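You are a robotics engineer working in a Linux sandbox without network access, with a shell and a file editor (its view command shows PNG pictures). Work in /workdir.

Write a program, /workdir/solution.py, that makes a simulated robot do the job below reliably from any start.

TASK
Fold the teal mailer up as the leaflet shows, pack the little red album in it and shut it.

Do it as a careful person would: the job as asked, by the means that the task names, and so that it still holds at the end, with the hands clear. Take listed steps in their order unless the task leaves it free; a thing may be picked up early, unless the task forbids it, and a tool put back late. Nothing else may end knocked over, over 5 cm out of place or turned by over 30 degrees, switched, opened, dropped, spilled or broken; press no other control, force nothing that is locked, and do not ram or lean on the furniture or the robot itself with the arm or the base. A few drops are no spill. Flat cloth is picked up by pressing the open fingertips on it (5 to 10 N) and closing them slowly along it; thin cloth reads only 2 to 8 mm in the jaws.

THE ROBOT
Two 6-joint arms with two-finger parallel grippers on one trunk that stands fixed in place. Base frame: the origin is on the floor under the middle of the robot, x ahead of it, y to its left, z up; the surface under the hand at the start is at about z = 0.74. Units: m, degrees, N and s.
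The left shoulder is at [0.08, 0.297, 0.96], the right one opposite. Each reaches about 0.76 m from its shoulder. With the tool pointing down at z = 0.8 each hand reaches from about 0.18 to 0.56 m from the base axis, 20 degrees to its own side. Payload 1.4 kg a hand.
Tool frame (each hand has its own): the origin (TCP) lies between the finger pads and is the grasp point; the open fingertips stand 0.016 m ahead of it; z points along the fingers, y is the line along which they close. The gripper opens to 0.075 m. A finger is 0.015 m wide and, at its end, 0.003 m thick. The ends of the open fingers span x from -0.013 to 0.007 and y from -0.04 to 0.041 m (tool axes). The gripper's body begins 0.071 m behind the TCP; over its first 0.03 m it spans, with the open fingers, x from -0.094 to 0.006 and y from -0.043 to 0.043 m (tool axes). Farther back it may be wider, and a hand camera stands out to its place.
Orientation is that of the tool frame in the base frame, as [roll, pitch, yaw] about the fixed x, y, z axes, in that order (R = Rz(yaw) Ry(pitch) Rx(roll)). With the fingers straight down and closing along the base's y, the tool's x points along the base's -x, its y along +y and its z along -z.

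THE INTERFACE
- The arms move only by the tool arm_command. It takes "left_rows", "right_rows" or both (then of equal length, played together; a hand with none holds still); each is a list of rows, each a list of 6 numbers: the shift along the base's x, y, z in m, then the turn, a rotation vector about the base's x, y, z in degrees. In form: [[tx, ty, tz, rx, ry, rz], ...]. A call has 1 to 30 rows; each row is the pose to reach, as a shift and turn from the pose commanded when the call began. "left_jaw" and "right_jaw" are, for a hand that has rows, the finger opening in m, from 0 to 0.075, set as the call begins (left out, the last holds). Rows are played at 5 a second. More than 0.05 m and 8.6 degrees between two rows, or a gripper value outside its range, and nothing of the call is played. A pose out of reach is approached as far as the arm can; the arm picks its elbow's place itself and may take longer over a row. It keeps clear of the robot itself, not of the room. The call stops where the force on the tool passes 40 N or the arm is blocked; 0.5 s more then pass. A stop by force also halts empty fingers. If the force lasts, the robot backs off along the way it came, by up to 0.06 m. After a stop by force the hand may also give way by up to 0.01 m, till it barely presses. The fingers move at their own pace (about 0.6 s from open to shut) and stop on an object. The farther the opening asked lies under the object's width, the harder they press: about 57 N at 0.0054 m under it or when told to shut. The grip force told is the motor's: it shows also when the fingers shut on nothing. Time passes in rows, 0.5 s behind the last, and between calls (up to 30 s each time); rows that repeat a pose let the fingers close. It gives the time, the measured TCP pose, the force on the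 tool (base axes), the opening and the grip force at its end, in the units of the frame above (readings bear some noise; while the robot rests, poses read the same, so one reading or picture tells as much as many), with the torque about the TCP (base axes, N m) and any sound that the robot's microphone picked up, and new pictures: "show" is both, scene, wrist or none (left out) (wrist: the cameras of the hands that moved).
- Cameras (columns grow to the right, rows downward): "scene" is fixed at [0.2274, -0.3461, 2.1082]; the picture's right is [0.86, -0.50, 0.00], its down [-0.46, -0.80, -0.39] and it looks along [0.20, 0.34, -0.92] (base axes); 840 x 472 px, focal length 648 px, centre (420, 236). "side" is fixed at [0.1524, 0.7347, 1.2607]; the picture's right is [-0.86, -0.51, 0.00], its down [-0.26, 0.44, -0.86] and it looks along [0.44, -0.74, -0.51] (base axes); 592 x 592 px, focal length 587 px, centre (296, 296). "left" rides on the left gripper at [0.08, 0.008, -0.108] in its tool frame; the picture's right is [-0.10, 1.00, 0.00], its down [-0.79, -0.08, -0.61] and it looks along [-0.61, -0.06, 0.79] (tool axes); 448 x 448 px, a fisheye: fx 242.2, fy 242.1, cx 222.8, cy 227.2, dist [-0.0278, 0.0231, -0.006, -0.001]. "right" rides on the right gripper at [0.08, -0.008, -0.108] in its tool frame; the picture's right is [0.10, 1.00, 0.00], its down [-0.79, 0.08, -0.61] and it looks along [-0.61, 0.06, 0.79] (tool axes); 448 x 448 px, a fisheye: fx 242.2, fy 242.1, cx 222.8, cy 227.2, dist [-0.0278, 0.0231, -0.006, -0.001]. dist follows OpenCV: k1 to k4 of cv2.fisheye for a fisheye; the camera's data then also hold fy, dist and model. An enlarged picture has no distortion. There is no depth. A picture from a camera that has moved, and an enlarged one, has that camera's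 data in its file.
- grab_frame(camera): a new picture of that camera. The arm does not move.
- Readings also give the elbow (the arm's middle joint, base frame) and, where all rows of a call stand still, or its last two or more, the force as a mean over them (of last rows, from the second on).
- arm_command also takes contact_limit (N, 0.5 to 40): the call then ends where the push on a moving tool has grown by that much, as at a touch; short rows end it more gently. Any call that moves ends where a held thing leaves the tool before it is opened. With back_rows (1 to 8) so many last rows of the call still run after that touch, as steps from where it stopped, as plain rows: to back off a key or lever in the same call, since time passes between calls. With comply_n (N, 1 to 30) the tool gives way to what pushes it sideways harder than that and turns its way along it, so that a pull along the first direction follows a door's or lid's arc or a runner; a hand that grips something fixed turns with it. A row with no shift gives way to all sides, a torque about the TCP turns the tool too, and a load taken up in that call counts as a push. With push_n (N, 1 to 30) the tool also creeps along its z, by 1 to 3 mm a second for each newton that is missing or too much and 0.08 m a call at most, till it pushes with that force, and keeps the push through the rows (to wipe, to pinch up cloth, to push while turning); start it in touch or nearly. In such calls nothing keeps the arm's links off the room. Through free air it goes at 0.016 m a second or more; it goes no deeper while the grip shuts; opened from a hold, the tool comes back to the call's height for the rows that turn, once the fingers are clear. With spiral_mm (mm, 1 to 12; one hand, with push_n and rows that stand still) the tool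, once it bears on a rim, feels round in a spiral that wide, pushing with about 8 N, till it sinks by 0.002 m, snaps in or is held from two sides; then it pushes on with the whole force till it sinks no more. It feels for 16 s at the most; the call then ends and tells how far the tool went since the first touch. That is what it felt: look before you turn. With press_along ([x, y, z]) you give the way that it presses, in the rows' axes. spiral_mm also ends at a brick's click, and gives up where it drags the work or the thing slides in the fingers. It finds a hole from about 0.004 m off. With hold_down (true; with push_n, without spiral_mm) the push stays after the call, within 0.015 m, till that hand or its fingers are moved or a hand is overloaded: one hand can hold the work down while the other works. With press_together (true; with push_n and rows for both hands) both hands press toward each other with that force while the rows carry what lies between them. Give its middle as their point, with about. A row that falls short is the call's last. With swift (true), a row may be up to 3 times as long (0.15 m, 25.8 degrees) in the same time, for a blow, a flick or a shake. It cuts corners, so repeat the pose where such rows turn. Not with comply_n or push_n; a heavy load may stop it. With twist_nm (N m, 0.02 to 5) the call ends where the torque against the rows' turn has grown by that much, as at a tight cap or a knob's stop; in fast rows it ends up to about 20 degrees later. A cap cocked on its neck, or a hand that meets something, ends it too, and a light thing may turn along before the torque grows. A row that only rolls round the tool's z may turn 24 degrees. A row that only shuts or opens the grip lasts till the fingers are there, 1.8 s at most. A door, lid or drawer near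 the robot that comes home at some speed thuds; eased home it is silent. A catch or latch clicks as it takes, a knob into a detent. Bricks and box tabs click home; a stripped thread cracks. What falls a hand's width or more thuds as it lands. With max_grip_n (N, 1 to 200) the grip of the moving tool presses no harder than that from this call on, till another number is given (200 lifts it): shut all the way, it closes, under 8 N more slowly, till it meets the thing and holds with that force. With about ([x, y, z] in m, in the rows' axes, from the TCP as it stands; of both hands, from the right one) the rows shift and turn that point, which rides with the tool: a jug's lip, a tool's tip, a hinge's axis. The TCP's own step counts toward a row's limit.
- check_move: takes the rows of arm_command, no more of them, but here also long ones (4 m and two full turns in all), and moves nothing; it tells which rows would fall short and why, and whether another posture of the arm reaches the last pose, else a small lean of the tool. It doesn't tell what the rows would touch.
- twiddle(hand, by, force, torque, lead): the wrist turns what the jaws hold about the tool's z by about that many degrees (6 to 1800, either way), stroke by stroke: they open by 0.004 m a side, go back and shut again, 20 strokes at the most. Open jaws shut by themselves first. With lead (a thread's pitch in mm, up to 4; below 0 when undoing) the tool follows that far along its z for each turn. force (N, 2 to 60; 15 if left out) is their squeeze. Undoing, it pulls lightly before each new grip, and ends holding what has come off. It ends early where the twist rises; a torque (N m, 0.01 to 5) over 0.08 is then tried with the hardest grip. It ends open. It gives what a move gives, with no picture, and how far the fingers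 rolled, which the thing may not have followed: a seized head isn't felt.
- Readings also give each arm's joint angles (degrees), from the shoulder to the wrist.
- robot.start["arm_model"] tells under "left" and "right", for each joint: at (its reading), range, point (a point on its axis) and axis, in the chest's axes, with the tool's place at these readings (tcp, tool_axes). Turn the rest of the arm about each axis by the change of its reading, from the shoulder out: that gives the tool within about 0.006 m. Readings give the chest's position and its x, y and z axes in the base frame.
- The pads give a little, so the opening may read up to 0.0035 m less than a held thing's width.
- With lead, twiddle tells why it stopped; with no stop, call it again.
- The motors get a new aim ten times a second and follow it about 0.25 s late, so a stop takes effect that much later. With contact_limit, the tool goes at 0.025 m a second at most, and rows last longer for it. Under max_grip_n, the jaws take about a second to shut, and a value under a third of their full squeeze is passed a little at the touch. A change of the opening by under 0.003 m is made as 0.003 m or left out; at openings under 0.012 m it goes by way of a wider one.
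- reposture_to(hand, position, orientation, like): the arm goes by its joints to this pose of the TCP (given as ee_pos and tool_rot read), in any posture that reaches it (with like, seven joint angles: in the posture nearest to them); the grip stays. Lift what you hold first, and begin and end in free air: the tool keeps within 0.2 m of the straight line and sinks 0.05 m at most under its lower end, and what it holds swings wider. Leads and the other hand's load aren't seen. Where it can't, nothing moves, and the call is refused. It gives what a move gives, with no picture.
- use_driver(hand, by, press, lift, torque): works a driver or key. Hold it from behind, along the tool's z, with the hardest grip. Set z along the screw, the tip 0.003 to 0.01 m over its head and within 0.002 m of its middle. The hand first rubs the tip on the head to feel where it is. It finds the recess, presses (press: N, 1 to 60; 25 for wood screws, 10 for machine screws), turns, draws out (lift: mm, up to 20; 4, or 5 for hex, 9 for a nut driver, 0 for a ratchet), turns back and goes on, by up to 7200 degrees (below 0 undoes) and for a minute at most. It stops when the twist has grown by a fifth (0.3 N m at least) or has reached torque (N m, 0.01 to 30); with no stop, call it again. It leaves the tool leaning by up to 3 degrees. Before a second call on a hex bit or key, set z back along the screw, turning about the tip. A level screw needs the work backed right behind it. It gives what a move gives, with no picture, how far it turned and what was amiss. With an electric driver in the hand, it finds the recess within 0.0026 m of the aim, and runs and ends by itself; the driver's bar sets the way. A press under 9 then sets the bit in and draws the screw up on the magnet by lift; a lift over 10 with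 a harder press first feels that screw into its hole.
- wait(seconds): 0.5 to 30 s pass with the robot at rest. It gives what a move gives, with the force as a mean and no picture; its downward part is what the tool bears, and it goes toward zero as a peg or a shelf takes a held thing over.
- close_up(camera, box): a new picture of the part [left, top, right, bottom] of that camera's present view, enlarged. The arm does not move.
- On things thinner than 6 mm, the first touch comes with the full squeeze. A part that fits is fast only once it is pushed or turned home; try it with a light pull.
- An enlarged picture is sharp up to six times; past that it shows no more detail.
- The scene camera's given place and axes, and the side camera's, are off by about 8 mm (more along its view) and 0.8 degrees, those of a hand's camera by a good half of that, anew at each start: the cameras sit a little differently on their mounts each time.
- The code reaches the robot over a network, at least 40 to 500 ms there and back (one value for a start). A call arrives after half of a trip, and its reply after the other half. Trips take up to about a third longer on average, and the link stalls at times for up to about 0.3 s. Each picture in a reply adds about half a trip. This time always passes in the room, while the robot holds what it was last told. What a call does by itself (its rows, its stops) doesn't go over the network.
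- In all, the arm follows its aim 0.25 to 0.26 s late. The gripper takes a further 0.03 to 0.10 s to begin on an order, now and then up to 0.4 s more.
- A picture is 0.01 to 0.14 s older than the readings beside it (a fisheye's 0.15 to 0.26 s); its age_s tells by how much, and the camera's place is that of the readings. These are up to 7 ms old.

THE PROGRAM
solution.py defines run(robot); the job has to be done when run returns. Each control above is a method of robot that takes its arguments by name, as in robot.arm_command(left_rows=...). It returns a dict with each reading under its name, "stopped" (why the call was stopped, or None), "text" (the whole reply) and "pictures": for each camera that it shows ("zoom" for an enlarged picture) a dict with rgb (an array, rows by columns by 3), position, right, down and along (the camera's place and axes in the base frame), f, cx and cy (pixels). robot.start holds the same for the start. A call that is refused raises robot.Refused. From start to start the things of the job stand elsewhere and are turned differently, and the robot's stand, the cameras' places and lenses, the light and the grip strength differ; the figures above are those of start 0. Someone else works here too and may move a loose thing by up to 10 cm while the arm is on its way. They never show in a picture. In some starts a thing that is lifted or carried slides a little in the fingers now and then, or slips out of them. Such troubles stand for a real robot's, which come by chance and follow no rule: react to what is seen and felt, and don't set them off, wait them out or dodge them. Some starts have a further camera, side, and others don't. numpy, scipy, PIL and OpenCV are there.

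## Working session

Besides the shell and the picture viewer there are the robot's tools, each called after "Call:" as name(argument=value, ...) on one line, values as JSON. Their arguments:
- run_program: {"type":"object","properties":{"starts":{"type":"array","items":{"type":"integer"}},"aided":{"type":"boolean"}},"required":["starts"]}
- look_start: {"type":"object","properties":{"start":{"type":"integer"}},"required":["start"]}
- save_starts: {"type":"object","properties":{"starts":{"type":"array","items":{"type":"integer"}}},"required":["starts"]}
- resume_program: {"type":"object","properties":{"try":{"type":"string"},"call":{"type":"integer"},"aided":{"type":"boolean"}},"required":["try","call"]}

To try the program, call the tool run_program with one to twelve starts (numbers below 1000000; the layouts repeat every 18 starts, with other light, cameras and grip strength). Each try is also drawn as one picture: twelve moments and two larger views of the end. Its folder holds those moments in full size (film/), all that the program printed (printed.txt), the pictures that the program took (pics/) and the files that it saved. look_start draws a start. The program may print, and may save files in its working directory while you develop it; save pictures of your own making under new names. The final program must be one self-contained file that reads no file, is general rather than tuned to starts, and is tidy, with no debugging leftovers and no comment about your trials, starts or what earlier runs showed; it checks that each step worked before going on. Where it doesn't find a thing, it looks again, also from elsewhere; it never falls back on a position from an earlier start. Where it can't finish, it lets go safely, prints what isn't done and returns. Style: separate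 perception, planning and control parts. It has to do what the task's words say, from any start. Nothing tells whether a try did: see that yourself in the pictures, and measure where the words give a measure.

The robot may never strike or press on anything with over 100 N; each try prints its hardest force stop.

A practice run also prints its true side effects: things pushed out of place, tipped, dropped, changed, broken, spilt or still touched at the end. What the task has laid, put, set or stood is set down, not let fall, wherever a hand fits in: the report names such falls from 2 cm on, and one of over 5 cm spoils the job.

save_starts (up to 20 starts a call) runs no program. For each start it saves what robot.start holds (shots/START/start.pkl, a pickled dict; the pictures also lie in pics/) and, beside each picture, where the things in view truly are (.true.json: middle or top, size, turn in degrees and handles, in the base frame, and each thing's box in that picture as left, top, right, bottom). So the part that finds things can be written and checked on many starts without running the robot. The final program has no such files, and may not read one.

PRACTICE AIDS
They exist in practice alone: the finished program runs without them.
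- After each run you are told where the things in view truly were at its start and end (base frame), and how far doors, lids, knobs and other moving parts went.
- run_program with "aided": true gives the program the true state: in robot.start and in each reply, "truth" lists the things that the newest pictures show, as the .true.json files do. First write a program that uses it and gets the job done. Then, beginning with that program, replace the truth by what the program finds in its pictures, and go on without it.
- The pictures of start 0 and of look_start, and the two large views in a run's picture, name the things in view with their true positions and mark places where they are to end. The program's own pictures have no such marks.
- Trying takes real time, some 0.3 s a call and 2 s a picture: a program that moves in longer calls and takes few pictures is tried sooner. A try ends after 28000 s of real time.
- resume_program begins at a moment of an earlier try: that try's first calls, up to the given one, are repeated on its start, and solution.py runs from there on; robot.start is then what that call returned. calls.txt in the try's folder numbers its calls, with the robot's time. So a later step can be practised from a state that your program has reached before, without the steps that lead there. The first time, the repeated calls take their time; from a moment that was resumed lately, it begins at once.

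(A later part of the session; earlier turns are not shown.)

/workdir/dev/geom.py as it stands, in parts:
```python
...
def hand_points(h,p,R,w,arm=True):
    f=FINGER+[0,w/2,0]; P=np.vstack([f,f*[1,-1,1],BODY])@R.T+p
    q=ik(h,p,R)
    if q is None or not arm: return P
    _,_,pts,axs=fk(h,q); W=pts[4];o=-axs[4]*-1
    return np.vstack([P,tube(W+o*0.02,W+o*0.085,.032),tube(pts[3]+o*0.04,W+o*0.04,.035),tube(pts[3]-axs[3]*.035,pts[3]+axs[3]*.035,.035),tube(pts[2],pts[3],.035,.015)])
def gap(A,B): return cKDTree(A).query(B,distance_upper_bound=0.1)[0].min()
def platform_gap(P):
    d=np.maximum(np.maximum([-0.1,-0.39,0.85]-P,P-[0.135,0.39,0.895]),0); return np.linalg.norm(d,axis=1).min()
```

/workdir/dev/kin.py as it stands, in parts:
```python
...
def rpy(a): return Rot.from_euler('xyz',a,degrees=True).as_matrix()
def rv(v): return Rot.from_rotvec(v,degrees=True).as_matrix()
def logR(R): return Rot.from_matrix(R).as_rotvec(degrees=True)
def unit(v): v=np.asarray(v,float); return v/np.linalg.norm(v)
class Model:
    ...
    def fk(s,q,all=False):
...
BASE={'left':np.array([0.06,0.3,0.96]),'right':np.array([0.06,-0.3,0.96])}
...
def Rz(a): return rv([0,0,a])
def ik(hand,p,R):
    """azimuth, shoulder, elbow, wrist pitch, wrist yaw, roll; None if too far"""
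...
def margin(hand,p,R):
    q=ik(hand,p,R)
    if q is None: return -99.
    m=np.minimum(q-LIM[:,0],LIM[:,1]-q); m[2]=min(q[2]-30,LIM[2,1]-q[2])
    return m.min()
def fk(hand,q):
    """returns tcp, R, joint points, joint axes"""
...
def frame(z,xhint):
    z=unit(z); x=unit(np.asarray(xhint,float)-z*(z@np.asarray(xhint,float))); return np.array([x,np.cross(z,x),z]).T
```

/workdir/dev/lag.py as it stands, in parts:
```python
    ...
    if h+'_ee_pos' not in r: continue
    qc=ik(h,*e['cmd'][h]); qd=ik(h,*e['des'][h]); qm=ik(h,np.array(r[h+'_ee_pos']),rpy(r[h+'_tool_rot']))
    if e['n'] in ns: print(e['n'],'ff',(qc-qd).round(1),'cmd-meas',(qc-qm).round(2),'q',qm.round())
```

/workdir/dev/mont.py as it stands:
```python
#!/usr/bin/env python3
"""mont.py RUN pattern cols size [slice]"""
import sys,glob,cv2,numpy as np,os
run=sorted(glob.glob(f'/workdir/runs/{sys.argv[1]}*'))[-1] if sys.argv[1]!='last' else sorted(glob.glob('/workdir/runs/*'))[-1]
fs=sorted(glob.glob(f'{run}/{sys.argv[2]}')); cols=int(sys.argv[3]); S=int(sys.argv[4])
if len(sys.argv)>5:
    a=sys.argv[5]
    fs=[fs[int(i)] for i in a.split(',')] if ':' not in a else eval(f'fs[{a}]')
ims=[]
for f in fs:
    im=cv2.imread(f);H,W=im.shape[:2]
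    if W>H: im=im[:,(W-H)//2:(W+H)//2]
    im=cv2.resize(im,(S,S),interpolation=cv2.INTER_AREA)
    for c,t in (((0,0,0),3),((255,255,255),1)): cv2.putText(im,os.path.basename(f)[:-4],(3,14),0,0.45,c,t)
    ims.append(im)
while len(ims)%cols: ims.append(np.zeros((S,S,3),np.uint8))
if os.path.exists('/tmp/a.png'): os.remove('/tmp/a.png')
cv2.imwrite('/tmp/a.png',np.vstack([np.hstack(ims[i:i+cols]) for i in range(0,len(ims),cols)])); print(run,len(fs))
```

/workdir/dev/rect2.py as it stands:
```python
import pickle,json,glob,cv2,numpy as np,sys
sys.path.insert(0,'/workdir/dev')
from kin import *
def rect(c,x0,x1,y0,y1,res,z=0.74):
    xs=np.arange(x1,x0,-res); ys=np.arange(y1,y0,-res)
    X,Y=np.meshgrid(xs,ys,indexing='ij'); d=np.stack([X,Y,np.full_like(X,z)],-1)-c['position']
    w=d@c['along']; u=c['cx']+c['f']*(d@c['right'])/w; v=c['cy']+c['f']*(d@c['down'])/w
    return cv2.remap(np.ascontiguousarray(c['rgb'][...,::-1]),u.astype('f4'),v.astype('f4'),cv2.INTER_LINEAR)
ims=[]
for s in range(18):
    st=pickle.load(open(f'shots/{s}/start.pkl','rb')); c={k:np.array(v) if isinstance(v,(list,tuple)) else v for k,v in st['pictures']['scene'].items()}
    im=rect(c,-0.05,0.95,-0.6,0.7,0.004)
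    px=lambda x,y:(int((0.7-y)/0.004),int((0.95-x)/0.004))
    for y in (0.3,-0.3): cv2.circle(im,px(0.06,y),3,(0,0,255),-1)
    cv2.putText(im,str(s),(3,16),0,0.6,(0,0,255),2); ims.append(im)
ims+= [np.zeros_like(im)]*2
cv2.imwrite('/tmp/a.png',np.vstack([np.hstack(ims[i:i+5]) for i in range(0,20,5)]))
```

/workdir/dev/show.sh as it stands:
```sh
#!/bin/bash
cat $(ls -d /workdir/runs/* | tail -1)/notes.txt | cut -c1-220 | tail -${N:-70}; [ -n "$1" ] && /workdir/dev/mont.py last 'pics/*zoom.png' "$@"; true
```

Call:
resume_program(try="019_start12", call=42, aided=true)

```text
start 12: the program ran to its end; ended at 174 s after 32 calls; force stops 0; side effects: swap box is still touched; picture: runs/021_start12/film.png
truly, at the start (base frame, m): teal mailer middle [0.403, -0.002, 0.741], turned -78.0 degrees; little red album middle [0.63, -0.173, 0.751], turned -137.0 degrees; teal mailer inside top [0.407, -0.001, 0.743], turned -78.0 degrees; teal mailer left front ear middle [0.298, 0.094, 0.741], turned to -0.0 degrees (shut 90.0, open 0.0); teal mailer left wall top middle [0.373, 0.145, 0.741], turned to 0.0 degrees (shut 90.0, open 0.0); teal mailer left outer wall middle [0.379, 0.115, 0.741], turned to -0.0 degrees (shut 90.0, open 0.0); teal mailer left inner wall middle [0.367, 0.173, 0.741], turned to 0.0 degrees (shut 90.0, open 0.0); teal mailer right front ear middle [0.344, -0.133, 0.741], turned to -0.0 degrees (shut 90.0, open 0.0); teal mailer front wall middle [0.32, -0.019, 0.741], turned to 0.0 degrees (shut 90.0, open 0.0); teal mailer left back ear middle [0.463, 0.128, 0.741], turned to 0.0 degrees (shut 90.0, open 0.0); teal mailer right outer wall middle [0.428, -0.12, 0.741], turned to -0.0 degrees (shut 90.0, open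 0.0); teal mailer right wall top middle [0.434, -0.149, 0.741], turned to 0.0 degrees (shut 90.0, open 0.0); teal mailer right inner wall middle [0.439, -0.178, 0.741], turned to 0.0 degrees (shut 90.0, open 0.0); teal mailer back wall middle [0.487, 0.015, 0.741], turned to -0.0 degrees (shut 90.0, open 0.0); teal mailer right back ear middle [0.509, -0.099, 0.741], turned to 0.0 degrees (shut 90.0, open 0.0); teal mailer left lid wing middle [0.55, 0.131, 0.741], turned to 0.0 degrees (shut 90.0, open 0.0)
truly, at the end (base frame, m): teal mailer middle [0.404, -0.002, 0.741], turned -78.0 degrees; little red album middle [0.63, -0.173, 0.751], turned -137.0 degrees; teal mailer inside top [0.408, -0.001, 0.743], turned -78.0 degrees; teal mailer right wall top middle [0.425, -0.104, 0.797], turned to 0.9 degrees (shut 90.0, open 0.0); teal mailer left outer wall middle [0.38, 0.116, 0.742], turned to 0.1 degrees (shut 90.0, open 0.0); teal mailer right outer wall middle [0.424, -0.098, 0.768], turned to 79.1 degrees (shut 90.0, open 0.0); teal mailer right inner wall middle [0.426, -0.108, 0.826], turned to 1.0 degrees (shut 90.0, open 0.0); teal mailer left wall top middle [0.374, 0.145, 0.742], turned to -0.0 degrees (shut 90.0, open 0.0); teal mailer left back ear middle [0.463, 0.128, 0.742], turned to 0.0 degrees (shut 90.0, open 0.0); teal mailer right back ear middle [0.51, -0.099, 0.742], turned to 0.0 degrees (shut 90.0, open 0.0); teal mailer left inner wall middle [0.368, 0.174, 0.742], turned to -0.0 degrees (shut 90.0, open 0.0); teal mailer right front ear middle [0.345, -0.132, 0.742], turned to -0.0 degrees (shut 90.0, open 0.0); teal mailer back wall middle [0.488, 0.015, 0.741], turned to 0.0 degrees (shut 90.0, open 0.0); teal mailer left front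 ear middle [0.298, 0.095, 0.742], turned to 0.0 degrees (shut 90.0, open 0.0); teal mailer front wall middle [0.32, -0.019, 0.742], turned to 0.0 degrees (shut 90.0, open 0.0); teal mailer left lid wing middle [0.551, 0.132, 0.741], turned to 0.0 degrees (shut 90.0, open 0.0)
truly, parts that move: teal mailer left front ear turns from 90 (shut) to 0 (open) degrees: -0 at the start, -0 to -0 on the way, 0 at the end; teal mailer left wall top turns from 90 (shut) to 0 (open) degrees: 0 at the start, 0 to 0 on the way, -0 at the end; teal mailer left outer wall turns from 90 (shut) to 0 (open) degrees: -0 at the start, -0 to 0.1 on the way, 0.1 at the end; teal mailer left inner wall turns from 90 (shut) to 0 (open) degrees: 0 at the start, 0 to 0 on the way, -0 at the end; teal mailer right front ear turns from 90 (shut) to 0 (open) degrees: -0 at the start, -0 to -0 on the way, -0 at the end; teal mailer front wall turns from 90 (shut) to 0 (open) degrees: 0 at the start, 0 to 0 on the way, 0 at the end; teal mailer left back ear turns from 90 (shut) to 0 (open) degrees: 0 at the start, 0 to 0 on the way, 0 at the end; teal mailer right outer wall turns from 90 (shut) to 0 (open) degrees: -0 at the start, -0 to 139 on the way, 79.1 at the end
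```

```bash
cd /workdir; dev/show.sh 5 250
```

```text
[46] 90 [97.7  5.5 42.7] [ 3.2  2.2 -2. ]
      ang {'row': 82.6, 'rwt': 1.3, 'riw': 1.4} [0. 0. 1.] 0 0
[48] off [137.3   6.1  13.4] [-0.9 -2.7  1. ]
      ang {'row': 40.3, 'rwt': 1.2, 'riw': 1.3} [0. 0. 1.] 0 0
[50] 90 [96.3  4.2 43.4] [ 2.   2.4 -1.2]
      ang {'row': 84.3, 'rwt': 1.2, 'riw': 1.3} [0. 0. 1.] 0 0
[52] off [135.8   6.2  14.6] [-1.4 -2.4  1.6]
      ang {'row': 43.4, 'rwt': 1.2, 'riw': 1.3} [0. 0. 1.] 0 0
[54] 90 [98.2  3.8 42.1] [ 2.4  2.2 -1.9]
      ang {'row': 81.9, 'rwt': 1.2, 'riw': 1.3} [0. 0. 1.] 0 0
      ang {'row': 83.1, 'rwt': 1.2, 'riw': 1.2} [0. 0. 1.] 0 0
[58] off [136.4   5.2  15.3] [-2.4 -2.6  1.1]
      ang {'row': 46.0, 'rwt': 1.2, 'riw': 1.2} [0. 0. 1.] 0 0
[61] 120 [71.6  6.6 39.1] [ 2.1 -0.   0.9]
      ang {'row': 116.6, 'rwt': 1.1, 'riw': 1.2} [0. 1. 1.] 0 0
[63] off [132.7   5.4  20.7] [-2.2 -1.4  1.9]
      ang {'row': 59.6, 'rwt': 1.1, 'riw': 1.2} [0. 1. 1.] 0 0
[65] 150 [55.4  8.8 31.8] [ 1.1 -2.9  2.7]
      ang {'row': 138.4, 'rwt': 1.1, 'riw': 1.2} [0. 1. 1.] 0 0
[67] off [128.2   4.6  27.3] [-0.4 -2.1  2.4]
      ang {'row': 73.9, 'rwt': 1.0, 'riw': 1.1} [0. 1. 1.] 0 0
[69] 165 [60.2  6.2 25.8] [ 3.7 -3.3  3.2]
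      ang {'row': 138.9, 'rwt': 1.0, 'riw': 1.1} [0. 1. 1.] 0 0
[71] off [125.6   5.6  31. ] [-1.7 -2.   1.5]
      ang {'row': 79.1, 'rwt': 0.9, 'riw': 1.0} [0. 1. 1.] 0 0
      ang {'row': 79.1, 'rwt': 0.9, 'riw': 1.0} [0. 1. 1.] 0 0
/workdir/runs/021_start12 15
```

View /tmp/a.png

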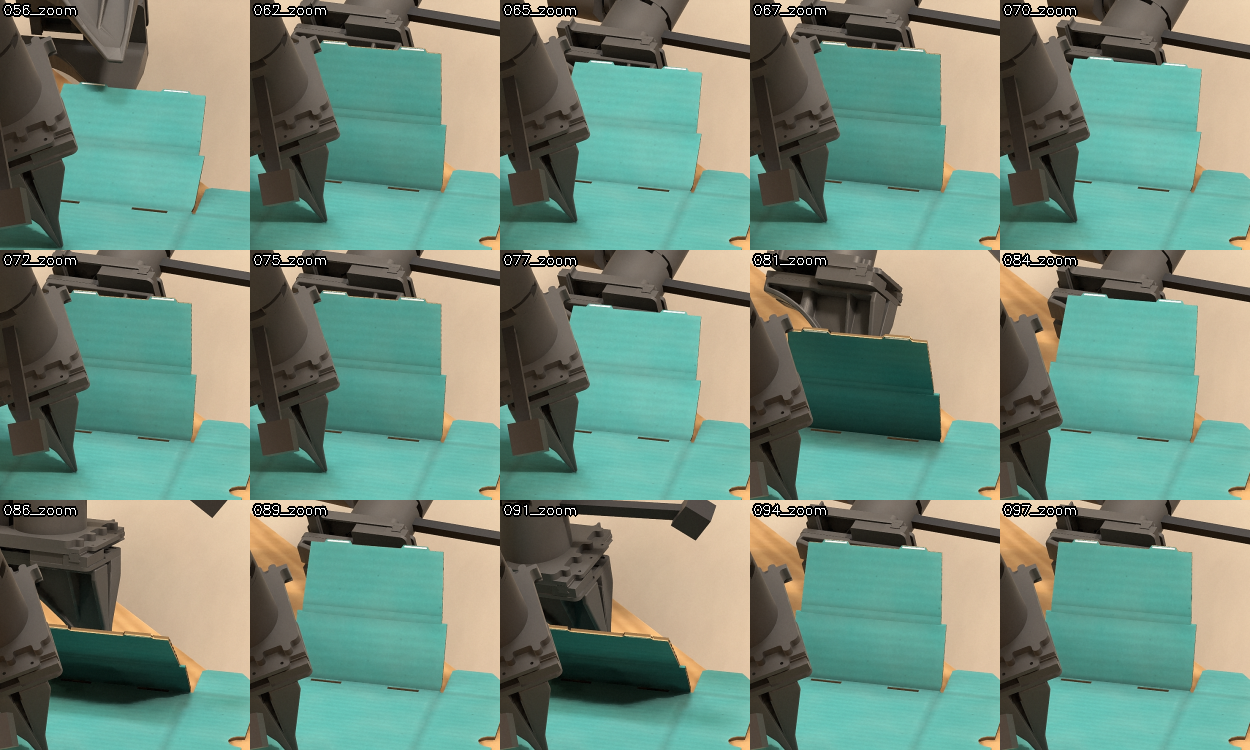

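```bash
cd /workdir; cat > dev/rect3.py <<'EOF'
import pickle,json,glob,cv2,numpy as np,sys
exec(open('dev/rect2.py').read().split('ims=[]')[0])
ims=[]
for s in (5,6,8,2,14,11):
    st=pickle.load(open(f'shots/{s}/start.pkl','rb')); c={k:np.array(v) if isinstance(v,(list,tuple)) else v for k,v in st['pictures']['scene'].items()}
    im=rect(c,0.05,0.85,-0.35,0.6,0.002)
    px=lambda x,y:(int((0.6-y)/0.002),int((0.85-x)/0.002))
    for x in np.arange(0.1,0.85,0.1):
        for y in np.arange(-0.3,0.6,0.1): cv2.circle(im,px(x,y),2 if abs(y)>0.01 else 3,(255,0,0) if abs(x-0.4)>0.01 else (0,0,255),-1)
    cv2.putText(im,str(s),(3,16),0,0.6,(0,0,255),2); ims.append(im)
cv2.imwrite('/tmp/a.png',np.vstack([np.hstack(ims[i:i+3]) for i in range(0,6,3)]))
EOF
python3 dev/rect3.py
```

```text
(no output)
```

View /tmp/a.png

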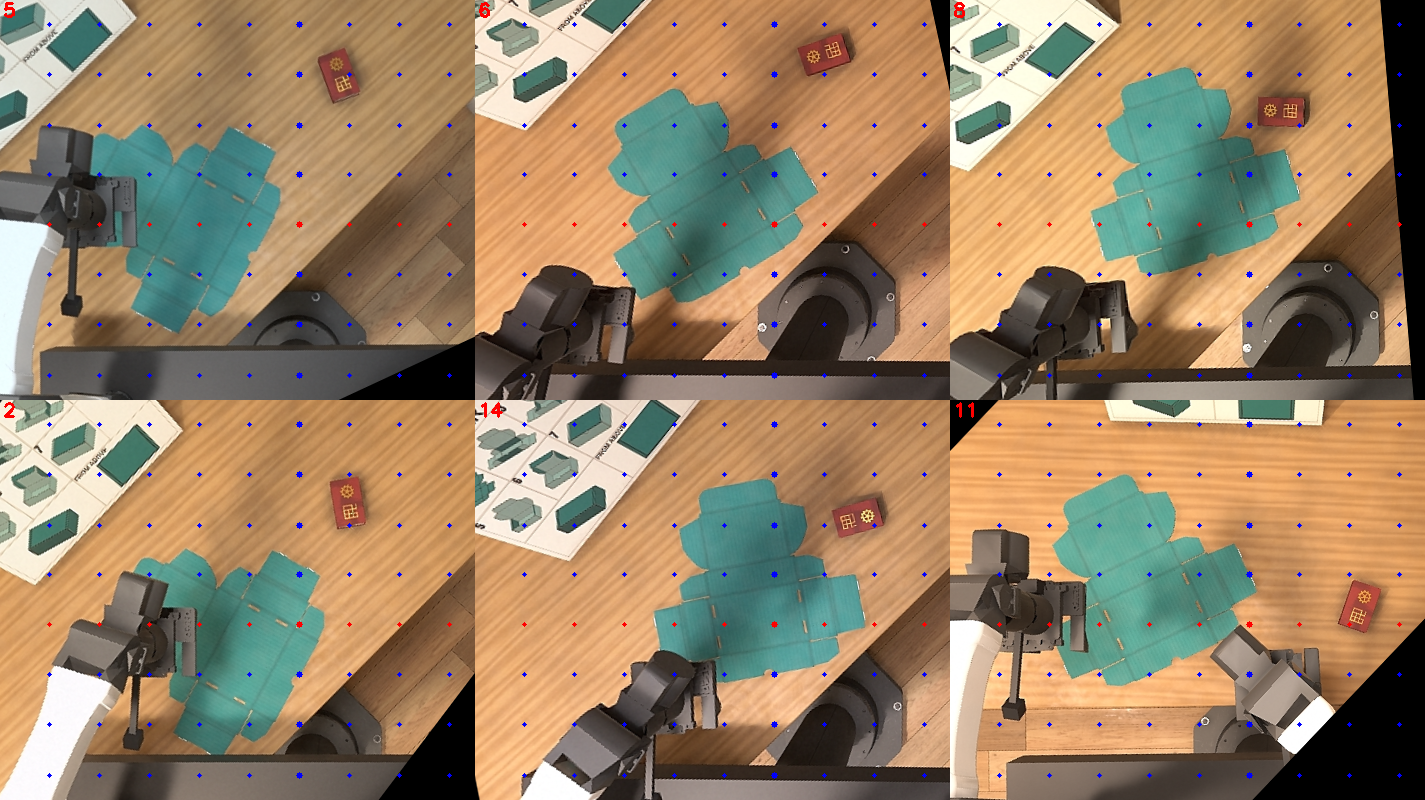

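```bash
cd /workdir; cat > dev/box.py <<'EOF'
import numpy as np, cv2
from kin import *
def _arc(cx,cy,r,a0,a1,n=5): return [(cx+r*np.cos(t),cy+r*np.sin(t)) for t in np.radians(np.linspace(a0,a1,n))]
PANELS={'base':(None,None,None,[(-93.2,-59),(93.2,-59),(93.2,59),(-93.2,59)]),
 'fw':('base',(0,-59),(0,-1),[(-90,-59),(-90,-111.3)]+_arc(0,-111.3,10,180,0,7)+[(90,-111.3),(90,-59)]),
 'bw':('base',(0,59),(0,1),[(-90,59),(90,59),(90,112.3),(-90,112.3)]),
 'l':('bw',(0,112.3),(0,1),[(-82,112.3),(82,112.3),(82,226.7),(-82,226.7)]),
 'tf':('l',(0,226.7),(0,1),[(-77.5,226.7),(77.5,226.7)]+_arc(57.5,253,20,0,90)+_arc(-57.5,253,20,90,180))}
for n,s in (('r',1),('l',-1)):
    m=lambda pts,t=1:[(s*x,t*y) for x,y in pts]
    ear=[(89.9,61.5),(141,61.5),(145,65),(145,93),(120,108),(89.9,109.5)]
    PANELS[n+'fe']=('fw',(s*89.9,0),(s,0),m(ear,-1)); PANELS[n+'be']=('bw',(s*89.9,0),(s,0),m(ear))
    PANELS[n+'lw']=('l',(s*82,0),(s,0),m([(82,115),(95,119.5),(110,135),(126,165),(126,204),(82,219)]))
    PANELS[n+'ow']=('base',(s*93.2,0),(s,0),m([(93.2,-59.5),(146.4,-59.5),(146.4,59.5),(93.2,59.5)]))
    PANELS[n+'wt']=(n+'ow',(s*146.4,0),(s,0),m([(146.4,-56.3),(153.1,-56.3),(153.1,56.3),(146.4,56.3)]))
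    PANELS[n+'iw']=(n+'wt',(s*153.1,0),(s,0),m([(153.1,-56),(204.5,-53),(204.5,-40),(207.7,-39),(207.7,-23),(204.5,-22),(204.5,22),(207.7,23),(207.7,39),(204.5,40),(204.5,53),(153.1,56)]))
def frames(ang):
    T={'base':(np.eye(3),np.zeros(3))}
    for k,(par,pt,out,_) in PANELS.items():
        if par is None: continue
        Rp,tp=T[par]; o=np.array([*pt,1.5]); R=rv(np.cross([*out,0],[0,0,1.])*ang.get(k,0)); T[k]=(Rp@R,tp+Rp@(o-R@o))
    return T
def at(ang,k,p): R,t=frames(ang)[k]; return R@np.array(p,float)+t
_G={}
for k,v in PANELS.items():
    poly=np.array(v[3],'f4'); lo,hi=poly.min(0),poly.max(0)
    g=[(x,y,1.5) for x in np.arange(lo[0],hi[0],5) for y in np.arange(lo[1],hi[1],5) if cv2.pointPolygonTest(poly,(float(x),float(y)),False)>=0]
    for a,b in zip(poly,np.roll(poly,-1,0)): g+=[(*(a+(b-a)*t),1.5) for t in np.linspace(0,1,int(np.linalg.norm(b-a)/5)+2)]
    _G[k]=np.array(g)
def cloud(ang): T=frames(ang); return {k:_G[k]@T[k][0].T+T[k][1] for k in PANELS}
EOF
cat > dev/lib.py <<'EOF'
import numpy as np, pickle, copy
from kin import *
import box
np.set_printoptions(precision=4,suppress=True,linewidth=200)
HANDS=('left','right'); SIDE=dict(left=-1,right=1); OTHER=dict(left='right',right='left')
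PLAY=np.array([0.25,1.3,0.85,0.55,0.42,0.45])
KP=np.array([80,80,80,10,10,10.])
TIP=np.array([-0.002,0,0.0155])
LOG=open('notes.txt','a')
def note(*a): print(*a,file=LOG,flush=True)
def tool(lean,toward,xdir):
    """fingers down, leaning by `lean` deg so that they point toward azimuth `toward`; tool x along azimuth xdir before leaning"""
    d=Rz(toward)[:,0]; return rv(np.cross(d,[0,0,1.])*lean)@frame([0,0,-1],Rz(xdir)[:,0])
def mtool(h,lean,toward,xdir):
    """as tool for the right hand, mirrored for the left"""
    return tool(lean,toward,xdir) if h=='right' else tool(lean,180-toward,180-xdir)
ab=lambda k:''.join(w[0] for w in k.split())
KEEP=('cmd','des','ff','truth','c','yaw','M','shape','jaw','mem')
class Bot:
    def __init__(s,robot,state=None):
        s.robot=robot; s.r=robot.start; s.truth={}; s.log=[]; s.n=0; s.shape={}; s.mem={}; s.quiet=False
        s.cams={k:{a:b for a,b in v.items() if a!='rgb'}|{'size':v['rgb'].shape[:2]} for k,v in robot.start.get('pictures',{}).items()}
        s.cmd={h:s.pose(h) for h in HANDS}; s.des=dict(s.cmd); s.ff={h:np.zeros(3) for h in HANDS}; s.jaw={h:0.075 for h in HANDS}
        s.take(s.r)
        if state:
            L,s.cams=pickle.load(open(f'/workdir/runs/{state[0]}/log.pkl','rb'))
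            s.log=L=[e for e in L if e['n']<=state[1]]; s.n=state[1]
            for k in KEEP: setattr(s,k,copy.deepcopy(L[-1][k]))
            s.r=[x for x in L if 'left_ee_pos' in x['r']][-1]['r']
        else: s.mailer()
    def take(s,r):
        if 'left_ee_pos' in r: s.r=r
        for t in r.get('truth',[]) or []:
            s.truth[t['name'].replace('teal mailer ','')]=dict(t,n=s.n)
        return r
    def call(s,name,**k):
        s.n+=1
        r=s.take(getattr(s.robot,name)(**k))
        if r.get('stopped') and name=='arm_command':
            for h in HANDS:
                if h+'_rows' in k: s.cmd[h]=s.pose(h); s.des[h]=s.pose(h); s.ff[h]=np.zeros(3)
        s.log.append(dict(n=s.n,name=name,r={a:b for a,b in r.items() if a not in('pictures','truth')})); s.save()
        return r
    def save(s):
        s.log[-1].update({k:copy.deepcopy(getattr(s,k)) for k in KEEP}); pickle.dump((s.log,s.cams),open('log.pkl','wb'))
    def mark(s,name): s.save(); note(f'=== {name} at call {s.n}')
    def pose(s,h): return np.array(s.r[h+'_ee_pos']),rpy(s.r[h+'_tool_rot'])
    def force(s,h): return s.M.T@np.array(s.r[h+'_contact_force'])
    def mailer(s):
        m=s.truth['teal mailer']; s.place(m['centre'],m['yaw'])
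    def place(s,c,yaw): s.c=np.array([*c[:2],0.74]); s.yaw=yaw; s.M=Rz(yaw)
    def P(s,x,y,z,R=None,tip=TIP,F=(0,0,0)):
        """pose with the fingertip at mailer coordinates (mm), R in mailer axes"""
        R=s.M@R; return s.c+s.M@np.array([x,y,z])/1000-R@tip,R,s.M@np.array(F,float)
    def loc(s,h,tip=TIP):
        p,R=s.pose(h); return s.M.T@(p+R@tip-s.c)*1000
    def say(s,tag,h,tip=TIP):
        p,R=s.pose(h); e=s.M.T@(p-s.des[h][0])*1000
        note(f"[{s.n}] {tag} {h[0]} {s.loc(h,tip).round(1)} e={e.round()} F={s.force(h).round()} w={s.r[h+'_grip_width']*1000:.1f}",s.r['stopped'] or '')
    def go(s,left=None,right=None,step=0.025,turn=6,hold=2,jaw={},**k):
        """waypoints (p,R) or (p,R,F): F is the force to exert (base axes) at the fingertip"""
        full=lambda w:(w[0],w[1],np.asarray(w[2],float) if len(w)>2 else np.zeros(3))
        paths={h:[full(x) for x in (w if isinstance(w,list) else [w])] for h,w in (('left',left),('right',right)) if w is not None}
        for h in jaw: paths.setdefault(h,[(*s.des[h],s.ff[h])]); s.jaw[h]=jaw[h]
        n=max(len(w) for w in paths.values()); rows={h:[] for h in paths}; cur={h:(*s.des[h],s.ff[h]) for h in paths}
        for i in range(n):
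            tg={h:w[min(i,len(w)-1)] for h,w in paths.items()}
            m=max(1,int(np.ceil(max(max(np.linalg.norm(tg[h][0]-cur[h][0])/step,np.linalg.norm(logR(tg[h][1]@cur[h][1].T))/turn,np.linalg.norm(tg[h][2]-cur[h][2])/3.0) for h in paths)-1e-6)))
            for h in paths:
                v=logR(tg[h][1]@cur[h][1].T)
                rows[h]+=[(cur[h][0]+(tg[h][0]-cur[h][0])*j/m,rv(v*j/m)@cur[h][1],cur[h][2]+(tg[h][2]-cur[h][2])*j/m) for j in range(1,m+1)]
            cur=tg
        cmds={}
        for h in paths:
            rows[h]+=[rows[h][-1]]*hold
            q0=ik(h,*s.des[h]); cmds[h]=[]; sg=np.array(s.mem.get('sg'+h,np.zeros(6))); last=s.cmd[h]
            for p,R,F in rows[h]:
                q=ik(h,p,R)
                if margin(h,p,R)<0: raise RuntimeError(f'reach {h} after call {s.n}: {(s.M.T@(p-s.c)*1000).round()} q={q}')
                d=q-q0; sg=np.where(np.abs(d)>0.02,np.sign(d),sg)
                _,_,pts,axs=fk(h,q); tau=np.cross(axs,p+R@TIP-pts)@F
                c=fk(h,q+PLAY*sg+np.degrees(tau/KP))[:2]
                dp=c[0]-last[0]; dv=logR(c[1]@last[1].T)
                c=(last[0]+dp*min(1,0.049/(np.linalg.norm(dp)+1e-9)),rv(dv*min(1,8.4/(np.linalg.norm(dv)+1e-9)))@last[1])
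                cmds[h].append(c); last=c; q0=q
            s.mem['sg'+h]=sg
        N=len(next(iter(rows.values()))); show=k.pop('show',None)
        for a in range(0,N,30):
            kw=dict(k)
            for h in paths:
                p0,R0=s.cmd[h]; kw[h+'_rows']=[[float(x) for x in np.r_[p-p0,logR(R@R0.T)]] for p,R in cmds[h][a:a+30]]
                if h in jaw: kw[h+'_jaw']=jaw[h]
                s.cmd[h]=cmds[h][a:a+30][-1]; s.des[h]=rows[h][a:a+30][-1][:2]; s.ff[h]=rows[h][a:a+30][-1][2]
            s.plan={h:rows[h][a:a+30] for h in paths}
            if show and a+30>=N: kw['show']=show
            r=s.call('arm_command',**kw)
            extra=[l for l in r['text'].split('\n') if l and not any(l.startswith(x) for x in ('time','left_','right_','chest','left joints allow','right joints allow','stops so far'))]
            if extra: note('   !',s.n,extra)
            if r['stopped']: break
        return r
    def do(s,h,way,jaw=None,**k): return s.go(**{h:way},jaw={} if jaw is None else {h:jaw},**k)
    def zoom(s,cam,P,half):
        c=s.cams[cam]; P=s.c+s.M@np.array(P)/1000; half/=1000
        d=P-c['position']; z=d@c['along']; u=c['cx']+c['f']*(d@c['right'])/z; v=c['cy']+c['f']*(d@c['down'])/z
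        w=c['f']*half/z; H,W=c['size']
        return s.call('close_up',camera=cam,box=[int(max(0,u-w)),int(max(0,v-w)),int(min(W,u+w)),int(min(H,v+w))])
    def angles(s,since=None):
        m=s.truth['teal mailer']; since=s.n if since is None else since
        note('      ',' '.join(f"{ab(k)}={v['now']:.0f}" for k,v in sorted(s.truth.items()) if 'now' in v and v['n']>=since and abs(v['now'])>1.4), (s.M.T@(m['centre']-s.c)*1000).round() if m['n']>=since else '-',round(m['yaw']-s.yaw),m['tilt'])
    def look(s,P=(0,30,20),half=170,cams=('side','scene')):
        n=s.n+1
        for c in cams: s.zoom(c,P,half)
        s.angles(n)
    def wrist(s,h,half=70,c=(223,195)):
        s.call('close_up',camera=h,box=[c[0]-half,c[1]-half,c[0]+half,c[1]+half]); s.angles()
EOF
cat > dev/dry.py <<'EOF'
#!/usr/bin/env python3
import sys,os,pickle,json,glob,numpy as np
os.makedirs('/tmp/dry',exist_ok=True); os.chdir('/tmp/dry')
if os.path.exists('notes.txt'): os.remove('notes.txt')
sys.path.insert(0,'/workdir'); sys.path.insert(0,'/workdir/dev')
import lib,box; from lib import *; from geom import *
st=sys.argv[1]
class Fake:
    class Refused(Exception): pass
    dry=True
    def __init__(s):
        s.start=pickle.load(open(f'/workdir/shots/{st}/start.pkl','rb'))
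        s.start['truth']=[t for f in glob.glob(f'/workdir/shots/{st}/pics/*.true.json') for t in json.load(open(f))['things']]
    def rep(s):
        b=BOT[0]; r=dict(b.r,stopped=None,text='',truth=[dict(b.truth['teal mailer'],centre=list(b.c),yaw=b.yaw)])
        for h in HANDS: r[h+'_ee_pos']=list(b.des[h][0]); r[h+'_tool_rot']=list(Rot.from_matrix(b.des[h][1]).as_euler('xyz',degrees=True))
        return r
    def arm_command(s,**k):
        b=BOT[0]; r=s.rep(); prev={h:b.pose(h) for h in HANDS}; worst=[9,9,99,9]; near={}
        for h in HANDS:
            if h+'_jaw' in k: r[h+'_grip_width']=k[h+'_jaw']
        n=len(k.get('left_rows') or k.get('right_rows'))
        for i in sorted(set(list(range(0,n,2))+[n-1])):
            P={}; shape=b.shape(b) if callable(b.shape) else b.shape
            for h in HANDS:
                p,R=prev[h]
                if h+'_rows' in k: p,R=b.plan[h][i][:2]
                P[h]=hand_points(h,p,R,r[h+'_grip_width']); worst[1]=min(worst[1],platform_gap(P[h][:-300])); worst[2]=min(worst[2],margin(h,p,R))
                L=(P[h]-p)@R; worst[3]=min(worst[3],P[h][L[:,2]<-0.015][:,2].min()-0.74)
                if i==n-1 or not b.mem.get('moving'):
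                    T=cKDTree((P[h][L[:,2]<-0.025]-b.c)@b.M*1000)
                    for name,pts in box.cloud(shape).items():
                        d=T.query(pts,distance_upper_bound=7)[0].min()
                        if d<7: near[h[0]+':'+name]=round(min(d,near.get(h[0]+':'+name,9)))
            worst[0]=min(worst[0],gap(P['left'],P['right']))
        out=[f'{t} {v:.0f}' for t,v,lim in (('hands',worst[0]*1000,15),('platform',worst[1]*1000,15),('joint',worst[2],6),('table',worst[3]*1000,6)) if v<lim]
        if out or near: print(f'call {b.n}:',*out,near or '')
        return r
    def __getattr__(s,n): return lambda **k:s.rep()
BOT=[]; init=Bot.__init__
def ini(s,*a,**k): BOT.append(s); init(s,*a,**k)
Bot.__init__=ini
import solution
try: solution.run(Fake()); print('dry ok',BOT[0].n,'calls')
except RuntimeError as e: print('FAIL',e)
EOF
cat > dev/ops.py <<'EOF'
from lib import *
WORK=(np.array([0.38,0.07]),-80.)
def drag(b):
    spots={'left':(-125,-20),'right':(115,-40)}
    R={h:b.M@mtool(h,25,160,-60) for h in HANDS}
    def pose(h,z,c,yaw,F):
        p=np.array([*c,0.74])+Rz(yaw)@np.array([*spots[h],z])/1000
        out=np.degrees(np.arctan2(*(p-BASE[h])[1::-1])); R=tool(20,out,out+180)
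        return p-R@TIP,R,np.array(F,float)
    c,yaw=b.c[:2].copy(),b.yaw
    b.go(**{h:pose(h,70,c,yaw,(0,0,0)) for h in HANDS},jaw=dict(left=0,right=0))
    b.go(**{h:[pose(h,3,c,yaw,(0,0,0)),pose(h,3,c,yaw,(0,0,-8))] for h in HANDS},step=0.012)
    for h in HANDS: b.say('press',h)
    n=int(max(np.linalg.norm(WORK[0]-c)/0.02,abs(WORK[1]-yaw)/8))+1
    way={}
    for h in HANDS:
        ps=[pose(h,3,c+(WORK[0]-c)*t,yaw+(WORK[1]-yaw)*t,(0,0,-8)) for t in np.linspace(0,1,n+1)]
        way[h]=[(p[0],p[1],p[2]+3.5*unit((p[0]-o[0])*[1,1,0])) for o,p in zip(ps,ps[1:])]
    b.place(*WORK); b.go(**way,step=0.01)
    for h in HANDS: b.say('dragged',h)
    b.go(**{h:[pose(h,3,*WORK,(0,0,-4)),pose(h,60,*WORK,(0,0,0))] for h in HANDS},step=0.012)
    b.look(cams=('scene',)); b.mailer(); b.mark('drag')
def press(b,h,x,y,R,F=14,z=3):
    b.do(h,b.P(x,y,z+45,R),jaw=0.0); b.do(h,[b.P(x,y,z,R),b.P(x,y,z,R,F=(0,0,-F))],step=0.012); b.mem['hold'+h]=(x,y,z,R); b.say('hold',h)
def unpress(b,h,up=45):
    x,y,z,R=b.mem['hold'+h]; b.do(h,[b.P(x,y,z,R),b.P(x,y,z+up,R)],step=0.015)
def front_lift(b):
    W=0.03; tip=np.array([-0.002,W/2,0.016]); RL=tool(40,-15,165)
    P=lambda y,z,F=(0,0,0),lean=15:b.P(28,y,z,tool(lean,90,0),tip,F)
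    def A(th,r,Fr=0,Ft=0,lean=15):
        t=np.radians(th); er=np.array([0,-np.cos(t),np.sin(t)]); et=np.array([0,np.sin(t),np.cos(t)])
        p=np.array([0,-59,1.5])+er*r; return P(p[1],p[2],-Fr*er+Ft*et,lean)
    look=lambda:b.look((28,-100,15),40,('side',))
    b.go(left=b.P(0,10,50,RL),right=P(-120,40),jaw=dict(left=0,right=W))
    b.go(left=[b.P(0,10,3,RL),b.P(0,10,3,RL,F=(0,0,-7))],right=[P(-120,0),P(-120,0,(0,0,-7))],step=0.01); b.say('stand','right',tip); b.say('hold','left')
    y=b.loc('right',tip)[1]
    b.go(left=b.P(0,10+y+111-6,3,RL,F=(0,-5,-7)),step=0.003); b.say('pushed','left'); b.say('','right',tip); look()
    x,yl,z=b.loc('left'); b.go(left=b.P(x,yl,z,RL,F=(0,-3,-15)))
    _,y,z=b.loc('right',tip); b.mem['hold'+'left']=(x,yl,z,RL)
    b.go(right=P(y,z,(0,6,-5))); b.say('load','right',tip); look()
    b.c=b.c+b.M@np.array([0,y+111.3,0])/1000
    b.go(right=[A(0,52,6),A(15,52,6,1.5)],step=0.004); b.say('lift','right',tip); look()
    b.go(right=[A(30,52,5,2),A(45,52,5,2)],step=0.005); b.say('lift','right',tip); look()
    b.go(right=[A(45,52,0,0),A(40,75)],step=0.008); b.say('off','right',tip); look()
    b.mark('front_lift')
EOF
cat > solution.py <<'EOF'
import sys; sys.path.insert(0,'/workdir/dev')
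from ops import *
def run(robot):
    b=Bot(robot)
    drag(b); front_lift(b)
EOF
dev/dry.py 14
```

```text
call 6: hands 12 
dry ok 18 calls
```

Call:
run_program(starts=[14], aided=true)

```text
start 14: the program ran to its end; ended at 32 s after 18 calls; force stops 0; side effects: swap box is still touched; picture: runs/022_start14/film.png
truly, at the start (base frame, m): teal mailer middle [0.43, 0.047, 0.741], turned -79.0 degrees; little red album middle [0.632, -0.148, 0.751], turned -163.0 degrees; teal mailer inside top [0.434, 0.048, 0.743], turned -79.0 degrees; teal mailer left front ear middle [0.326, 0.145, 0.741], turned to -0.0 degrees (shut 90.0, open 0.0); teal mailer front wall middle [0.347, 0.031, 0.741], turned to 0.0 degrees (shut 90.0, open 0.0); teal mailer left outer wall middle [0.408, 0.165, 0.741], turned to -0.0 degrees (shut 90.0, open 0.0); teal mailer left wall top middle [0.402, 0.194, 0.741], turned to 0.0 degrees (shut 90.0, open 0.0); teal mailer left inner wall middle [0.397, 0.223, 0.741], turned to 0.0 degrees (shut 90.0, open 0.0); teal mailer right front ear middle [0.369, -0.083, 0.741], turned to -0.0 degrees (shut 90.0, open 0.0); teal mailer left back ear middle [0.491, 0.177, 0.741], turned to 0.0 degrees (shut 90.0, open 0.0); teal mailer back wall middle [0.515, 0.063, 0.741], turned to -0.0 degrees (shut 90.0, open 0.0); teal mailer right outer wall middle [0.453, -0.071, 0.741], turned to -0.0 degrees (shut 90.0, open 0.0); teal mailer right wall top middle [0.458, -0.1, 0.741], turned to 0.0 degrees (shut 90.0, open 0.0); teal mailer right back ear middle [0.535, -0.051, 0.741], turned to 0.0 degrees (shut 90.0, open 0.0); teal mailer right inner wall middle [0.464, -0.129, 0.741], turned to 0.0 degrees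 (shut 90.0, open 0.0); teal mailer left lid wing middle [0.579, 0.178, 0.741], turned to 0.0 degrees (shut 90.0, open 0.0)
truly, at the end (base frame, m): teal mailer middle [0.379, 0.06, 0.741], turned -80.0 degrees; little red album middle [0.632, -0.148, 0.751], turned -163.0 degrees; teal mailer inside top [0.383, 0.061, 0.743], turned -80.0 degrees; teal mailer front wall middle [0.295, 0.045, 0.742], turned to 0.5 degrees (shut 90.0, open 0.0); teal mailer back wall middle [0.463, 0.075, 0.741], turned to 0.0 degrees (shut 90.0, open 0.0); teal mailer left outer wall middle [0.358, 0.178, 0.742], turned to 0.1 degrees (shut 90.0, open 0.0); teal mailer right front ear middle [0.316, -0.069, 0.742], turned to 0.0 degrees (shut 90.0, open 0.0); teal mailer left back ear middle [0.442, 0.189, 0.742], turned to 0.0 degrees (shut 90.0, open 0.0); teal mailer left front ear middle [0.276, 0.16, 0.742], turned to 0.0 degrees (shut 90.0, open 0.0); teal mailer left wall top middle [0.353, 0.208, 0.742], turned to 0.5 degrees (shut 90.0, open 0.0); teal mailer right outer wall middle [0.4, -0.058, 0.742], turned to 0.0 degrees (shut 90.0, open 0.0); teal mailer left inner wall middle [0.348, 0.237, 0.742], turned to -0.0 degrees (shut 90.0, open 0.0); teal mailer right back ear middle [0.482, -0.039, 0.742], turned to 0.0 degrees (shut 90.0, open 0.0); teal mailer lid middle [0.546, 0.09, 0.742], turned to -0.0 degrees (shut 90.0, open 0.0); teal mailer right wall top middle [0.405, -0.087, 0.742], turned to 0.2 degrees (shut 90.0, open 0.0); teal mailer left lid wing middle [0.53, 0.19, 0.742], turned to 0.0 degrees (shut 90.0, open 0.0)
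truly, parts that move: teal mailer left front ear turns from 90 (shut) to 0 (open) degrees: -0 at the start, -0 to -0 on the way, 0 at the end; teal mailer front wall turns from 90 (shut) to 0 (open) degrees: 0 at the start, 0 to 0.5 on the way, 0.5 at the end; teal mailer left outer wall turns from 90 (shut) to 0 (open) degrees: -0 at the start, -0.1 to 0.1 on the way, 0.1 at the end; teal mailer left wall top turns from 90 (shut) to 0 (open) degrees: 0 at the start, 0 to 0.5 on the way, 0.5 at the end; teal mailer left inner wall turns from 90 (shut) to 0 (open) degrees: 0 at the start, 0 to 0 on the way, -0 at the end; teal mailer right front ear turns from 90 (shut) to 0 (open) degrees: -0 at the start, -0 to -0 on the way, 0 at the end; teal mailer left back ear turns from 90 (shut) to 0 (open) degrees: 0 at the start, 0 to 0 on the way, 0 at the end; teal mailer back wall turns from 90 (shut) to 0 (open) degrees: -0 at the start, -0 to -0 on the way, 0 at the end
```

```bash
cd /workdir; dev/show.sh 3 300
```

```text
[2] press l [-131.1  -28.7    1.9] e=[-6. -8. -1.] F=[-1. -2. 16.] w=0.0 
[2] press r [117.1 -47.1   1.9] e=[ 2. -7. -1.] F=[-0. -1. 12.] w=0.0 
[3] dragged l [-127.9  -25.9    1.8] e=[-3. -6. -1.] F=[3. 4. 7.] w=0.0 
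[3] dragged r [120.3 -42.4   2.7] e=[ 5. -2. -0.] F=[2. 5. 7.] w=0.0 
        [7. 9. 2.] 0 0
=== drag at call 5
[7] stand r [  32.5 -125.4    0.3] e=[ 4. -5.  0.] F=[-0. -0. 11.] w=29.9 
[7] hold l [-4.3  5.3  4.7] e=[-4. -4.  2.] F=[-3.  0. 14.] w=0.0 
[8] pushed l [ -4.6 -13.2   4.8] e=[-5. -3.  2.] F=[-1.  5.  9.] w=0.0 
[8]  r [  32.4 -125.5    0.3] e=[ 4. -5.  0.] F=[ 0.  0. 11.] w=29.9 
        [  3. -11.   1.] 0 0
[11] load r [  33.1 -121.5    1.4] e=[5. 4. 1.] F=[-2. -3.  3.] w=30.4 
        [  3. -12.   1.] 0 0
[13] lift r [ 18.6 -74.   30.9] e=[-9. 33. 17.] F=[-0.  0. -1.] w=29.9 
        [3. 2. 1.] 0 0
   ! 15 ['right hand out of reach, approached as far as the arm can: row 5 (row 5: the arm would meet the other arm; short by 0.003 m and 1.0 degrees)']
[15] lift r [ 20.7 -73.5  36.9] e=[-7. 20. -0.] F=[ 0. -1. -1.] w=29.9 
        [3. 2. 1.] 0 0
[17] off r [  29.8 -118.3   44. ] e=[ 2. -2. -5.] F=[-2.  2. -1.] w=29.9 
        [3. 2. 1.] 0 0
=== front_lift at call 18
/workdir/runs/022_start14 6
```

View /tmp/a.png

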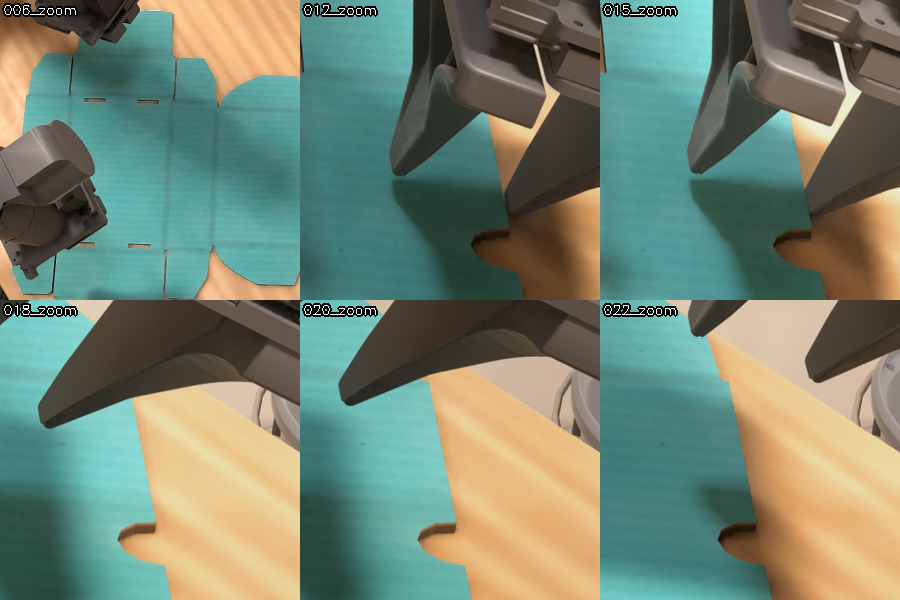

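```bash
cd /workdir; python3 - <<'EOF'
s=open('dev/ops.py').read()
s=s[:s.index('def front_lift')]
s+='''
def ear_lift(b):
    h='left'; s=-1; W=0.045; tip=np.array([-0.002,-s*W/2,0.016]); RH=mtool('right',40,165,-15)
    P=lambda x,z,F=(0,0,0),lean=15:b.P(s*x,-80,z,mtool(h,lean,180,-90),tip,(s*F[0],F[1],F[2]))
    def A(th,r,Fr=0,Ft=0,lean=15):
        t=np.radians(th); er=np.array([np.cos(t),0,np.sin(t)]); et=np.array([-np.sin(t),0,np.cos(t)])
        p=np.array([89.9,0,1.5])+er*r; return P(p[0],p[2],-Fr*er+Ft*et,lean)
    look=lambda:b.look((-125,-80,15),45,('side',))
    b.go(right=b.P(-10,-20,50,RH),left=P(154,45),jaw=dict(right=0,left=W))
    b.go(right=[b.P(-10,-20,3,RH)],left=[P(154,-2)],step=0.01); b.say('stand',h,tip)
    b.go(right=b.P(-10,-20,3,RH,F=(0,0,-12))); b.say('hold','right'); b.mem['holdright']=(-10,-20,3,RH)
    for x,f in ((147,2),(143,4),(143,5)):
        b.do(h,P(x,-2,(-f,0,-1)),step=0.004); b.say('load',h,tip)
    look()
    r=s*b.loc(h,tip)[0]-89.9
    b.do(h,[A(0,r,4),A(15,r,4,0.5,20)],step=0.005); b.say('lift',h,tip); look()
    b.do(h,[A(30,r,3.5,0.5,25),A(45,r,3,0.5,30)],step=0.005); b.say('lift',h,tip); look()
    b.do(h,[A(55,r,2,0.5,30),A(50,r,0,0,30),A(35,r+25,0,0,30)],step=0.008); b.say('off',h,tip); look()
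    b.mark('ear_lift')
'''
open('dev/ops.py','w').write(s)
EOF
cat > solution.py <<'EOF'
import sys; sys.path.insert(0,'/workdir/dev')
from ops import *
def run(robot):
    b=Bot(robot,('022_start14',5))
    ear_lift(b)
EOF
dev/dry.py 14
```

```text
dry ok 18 calls
```

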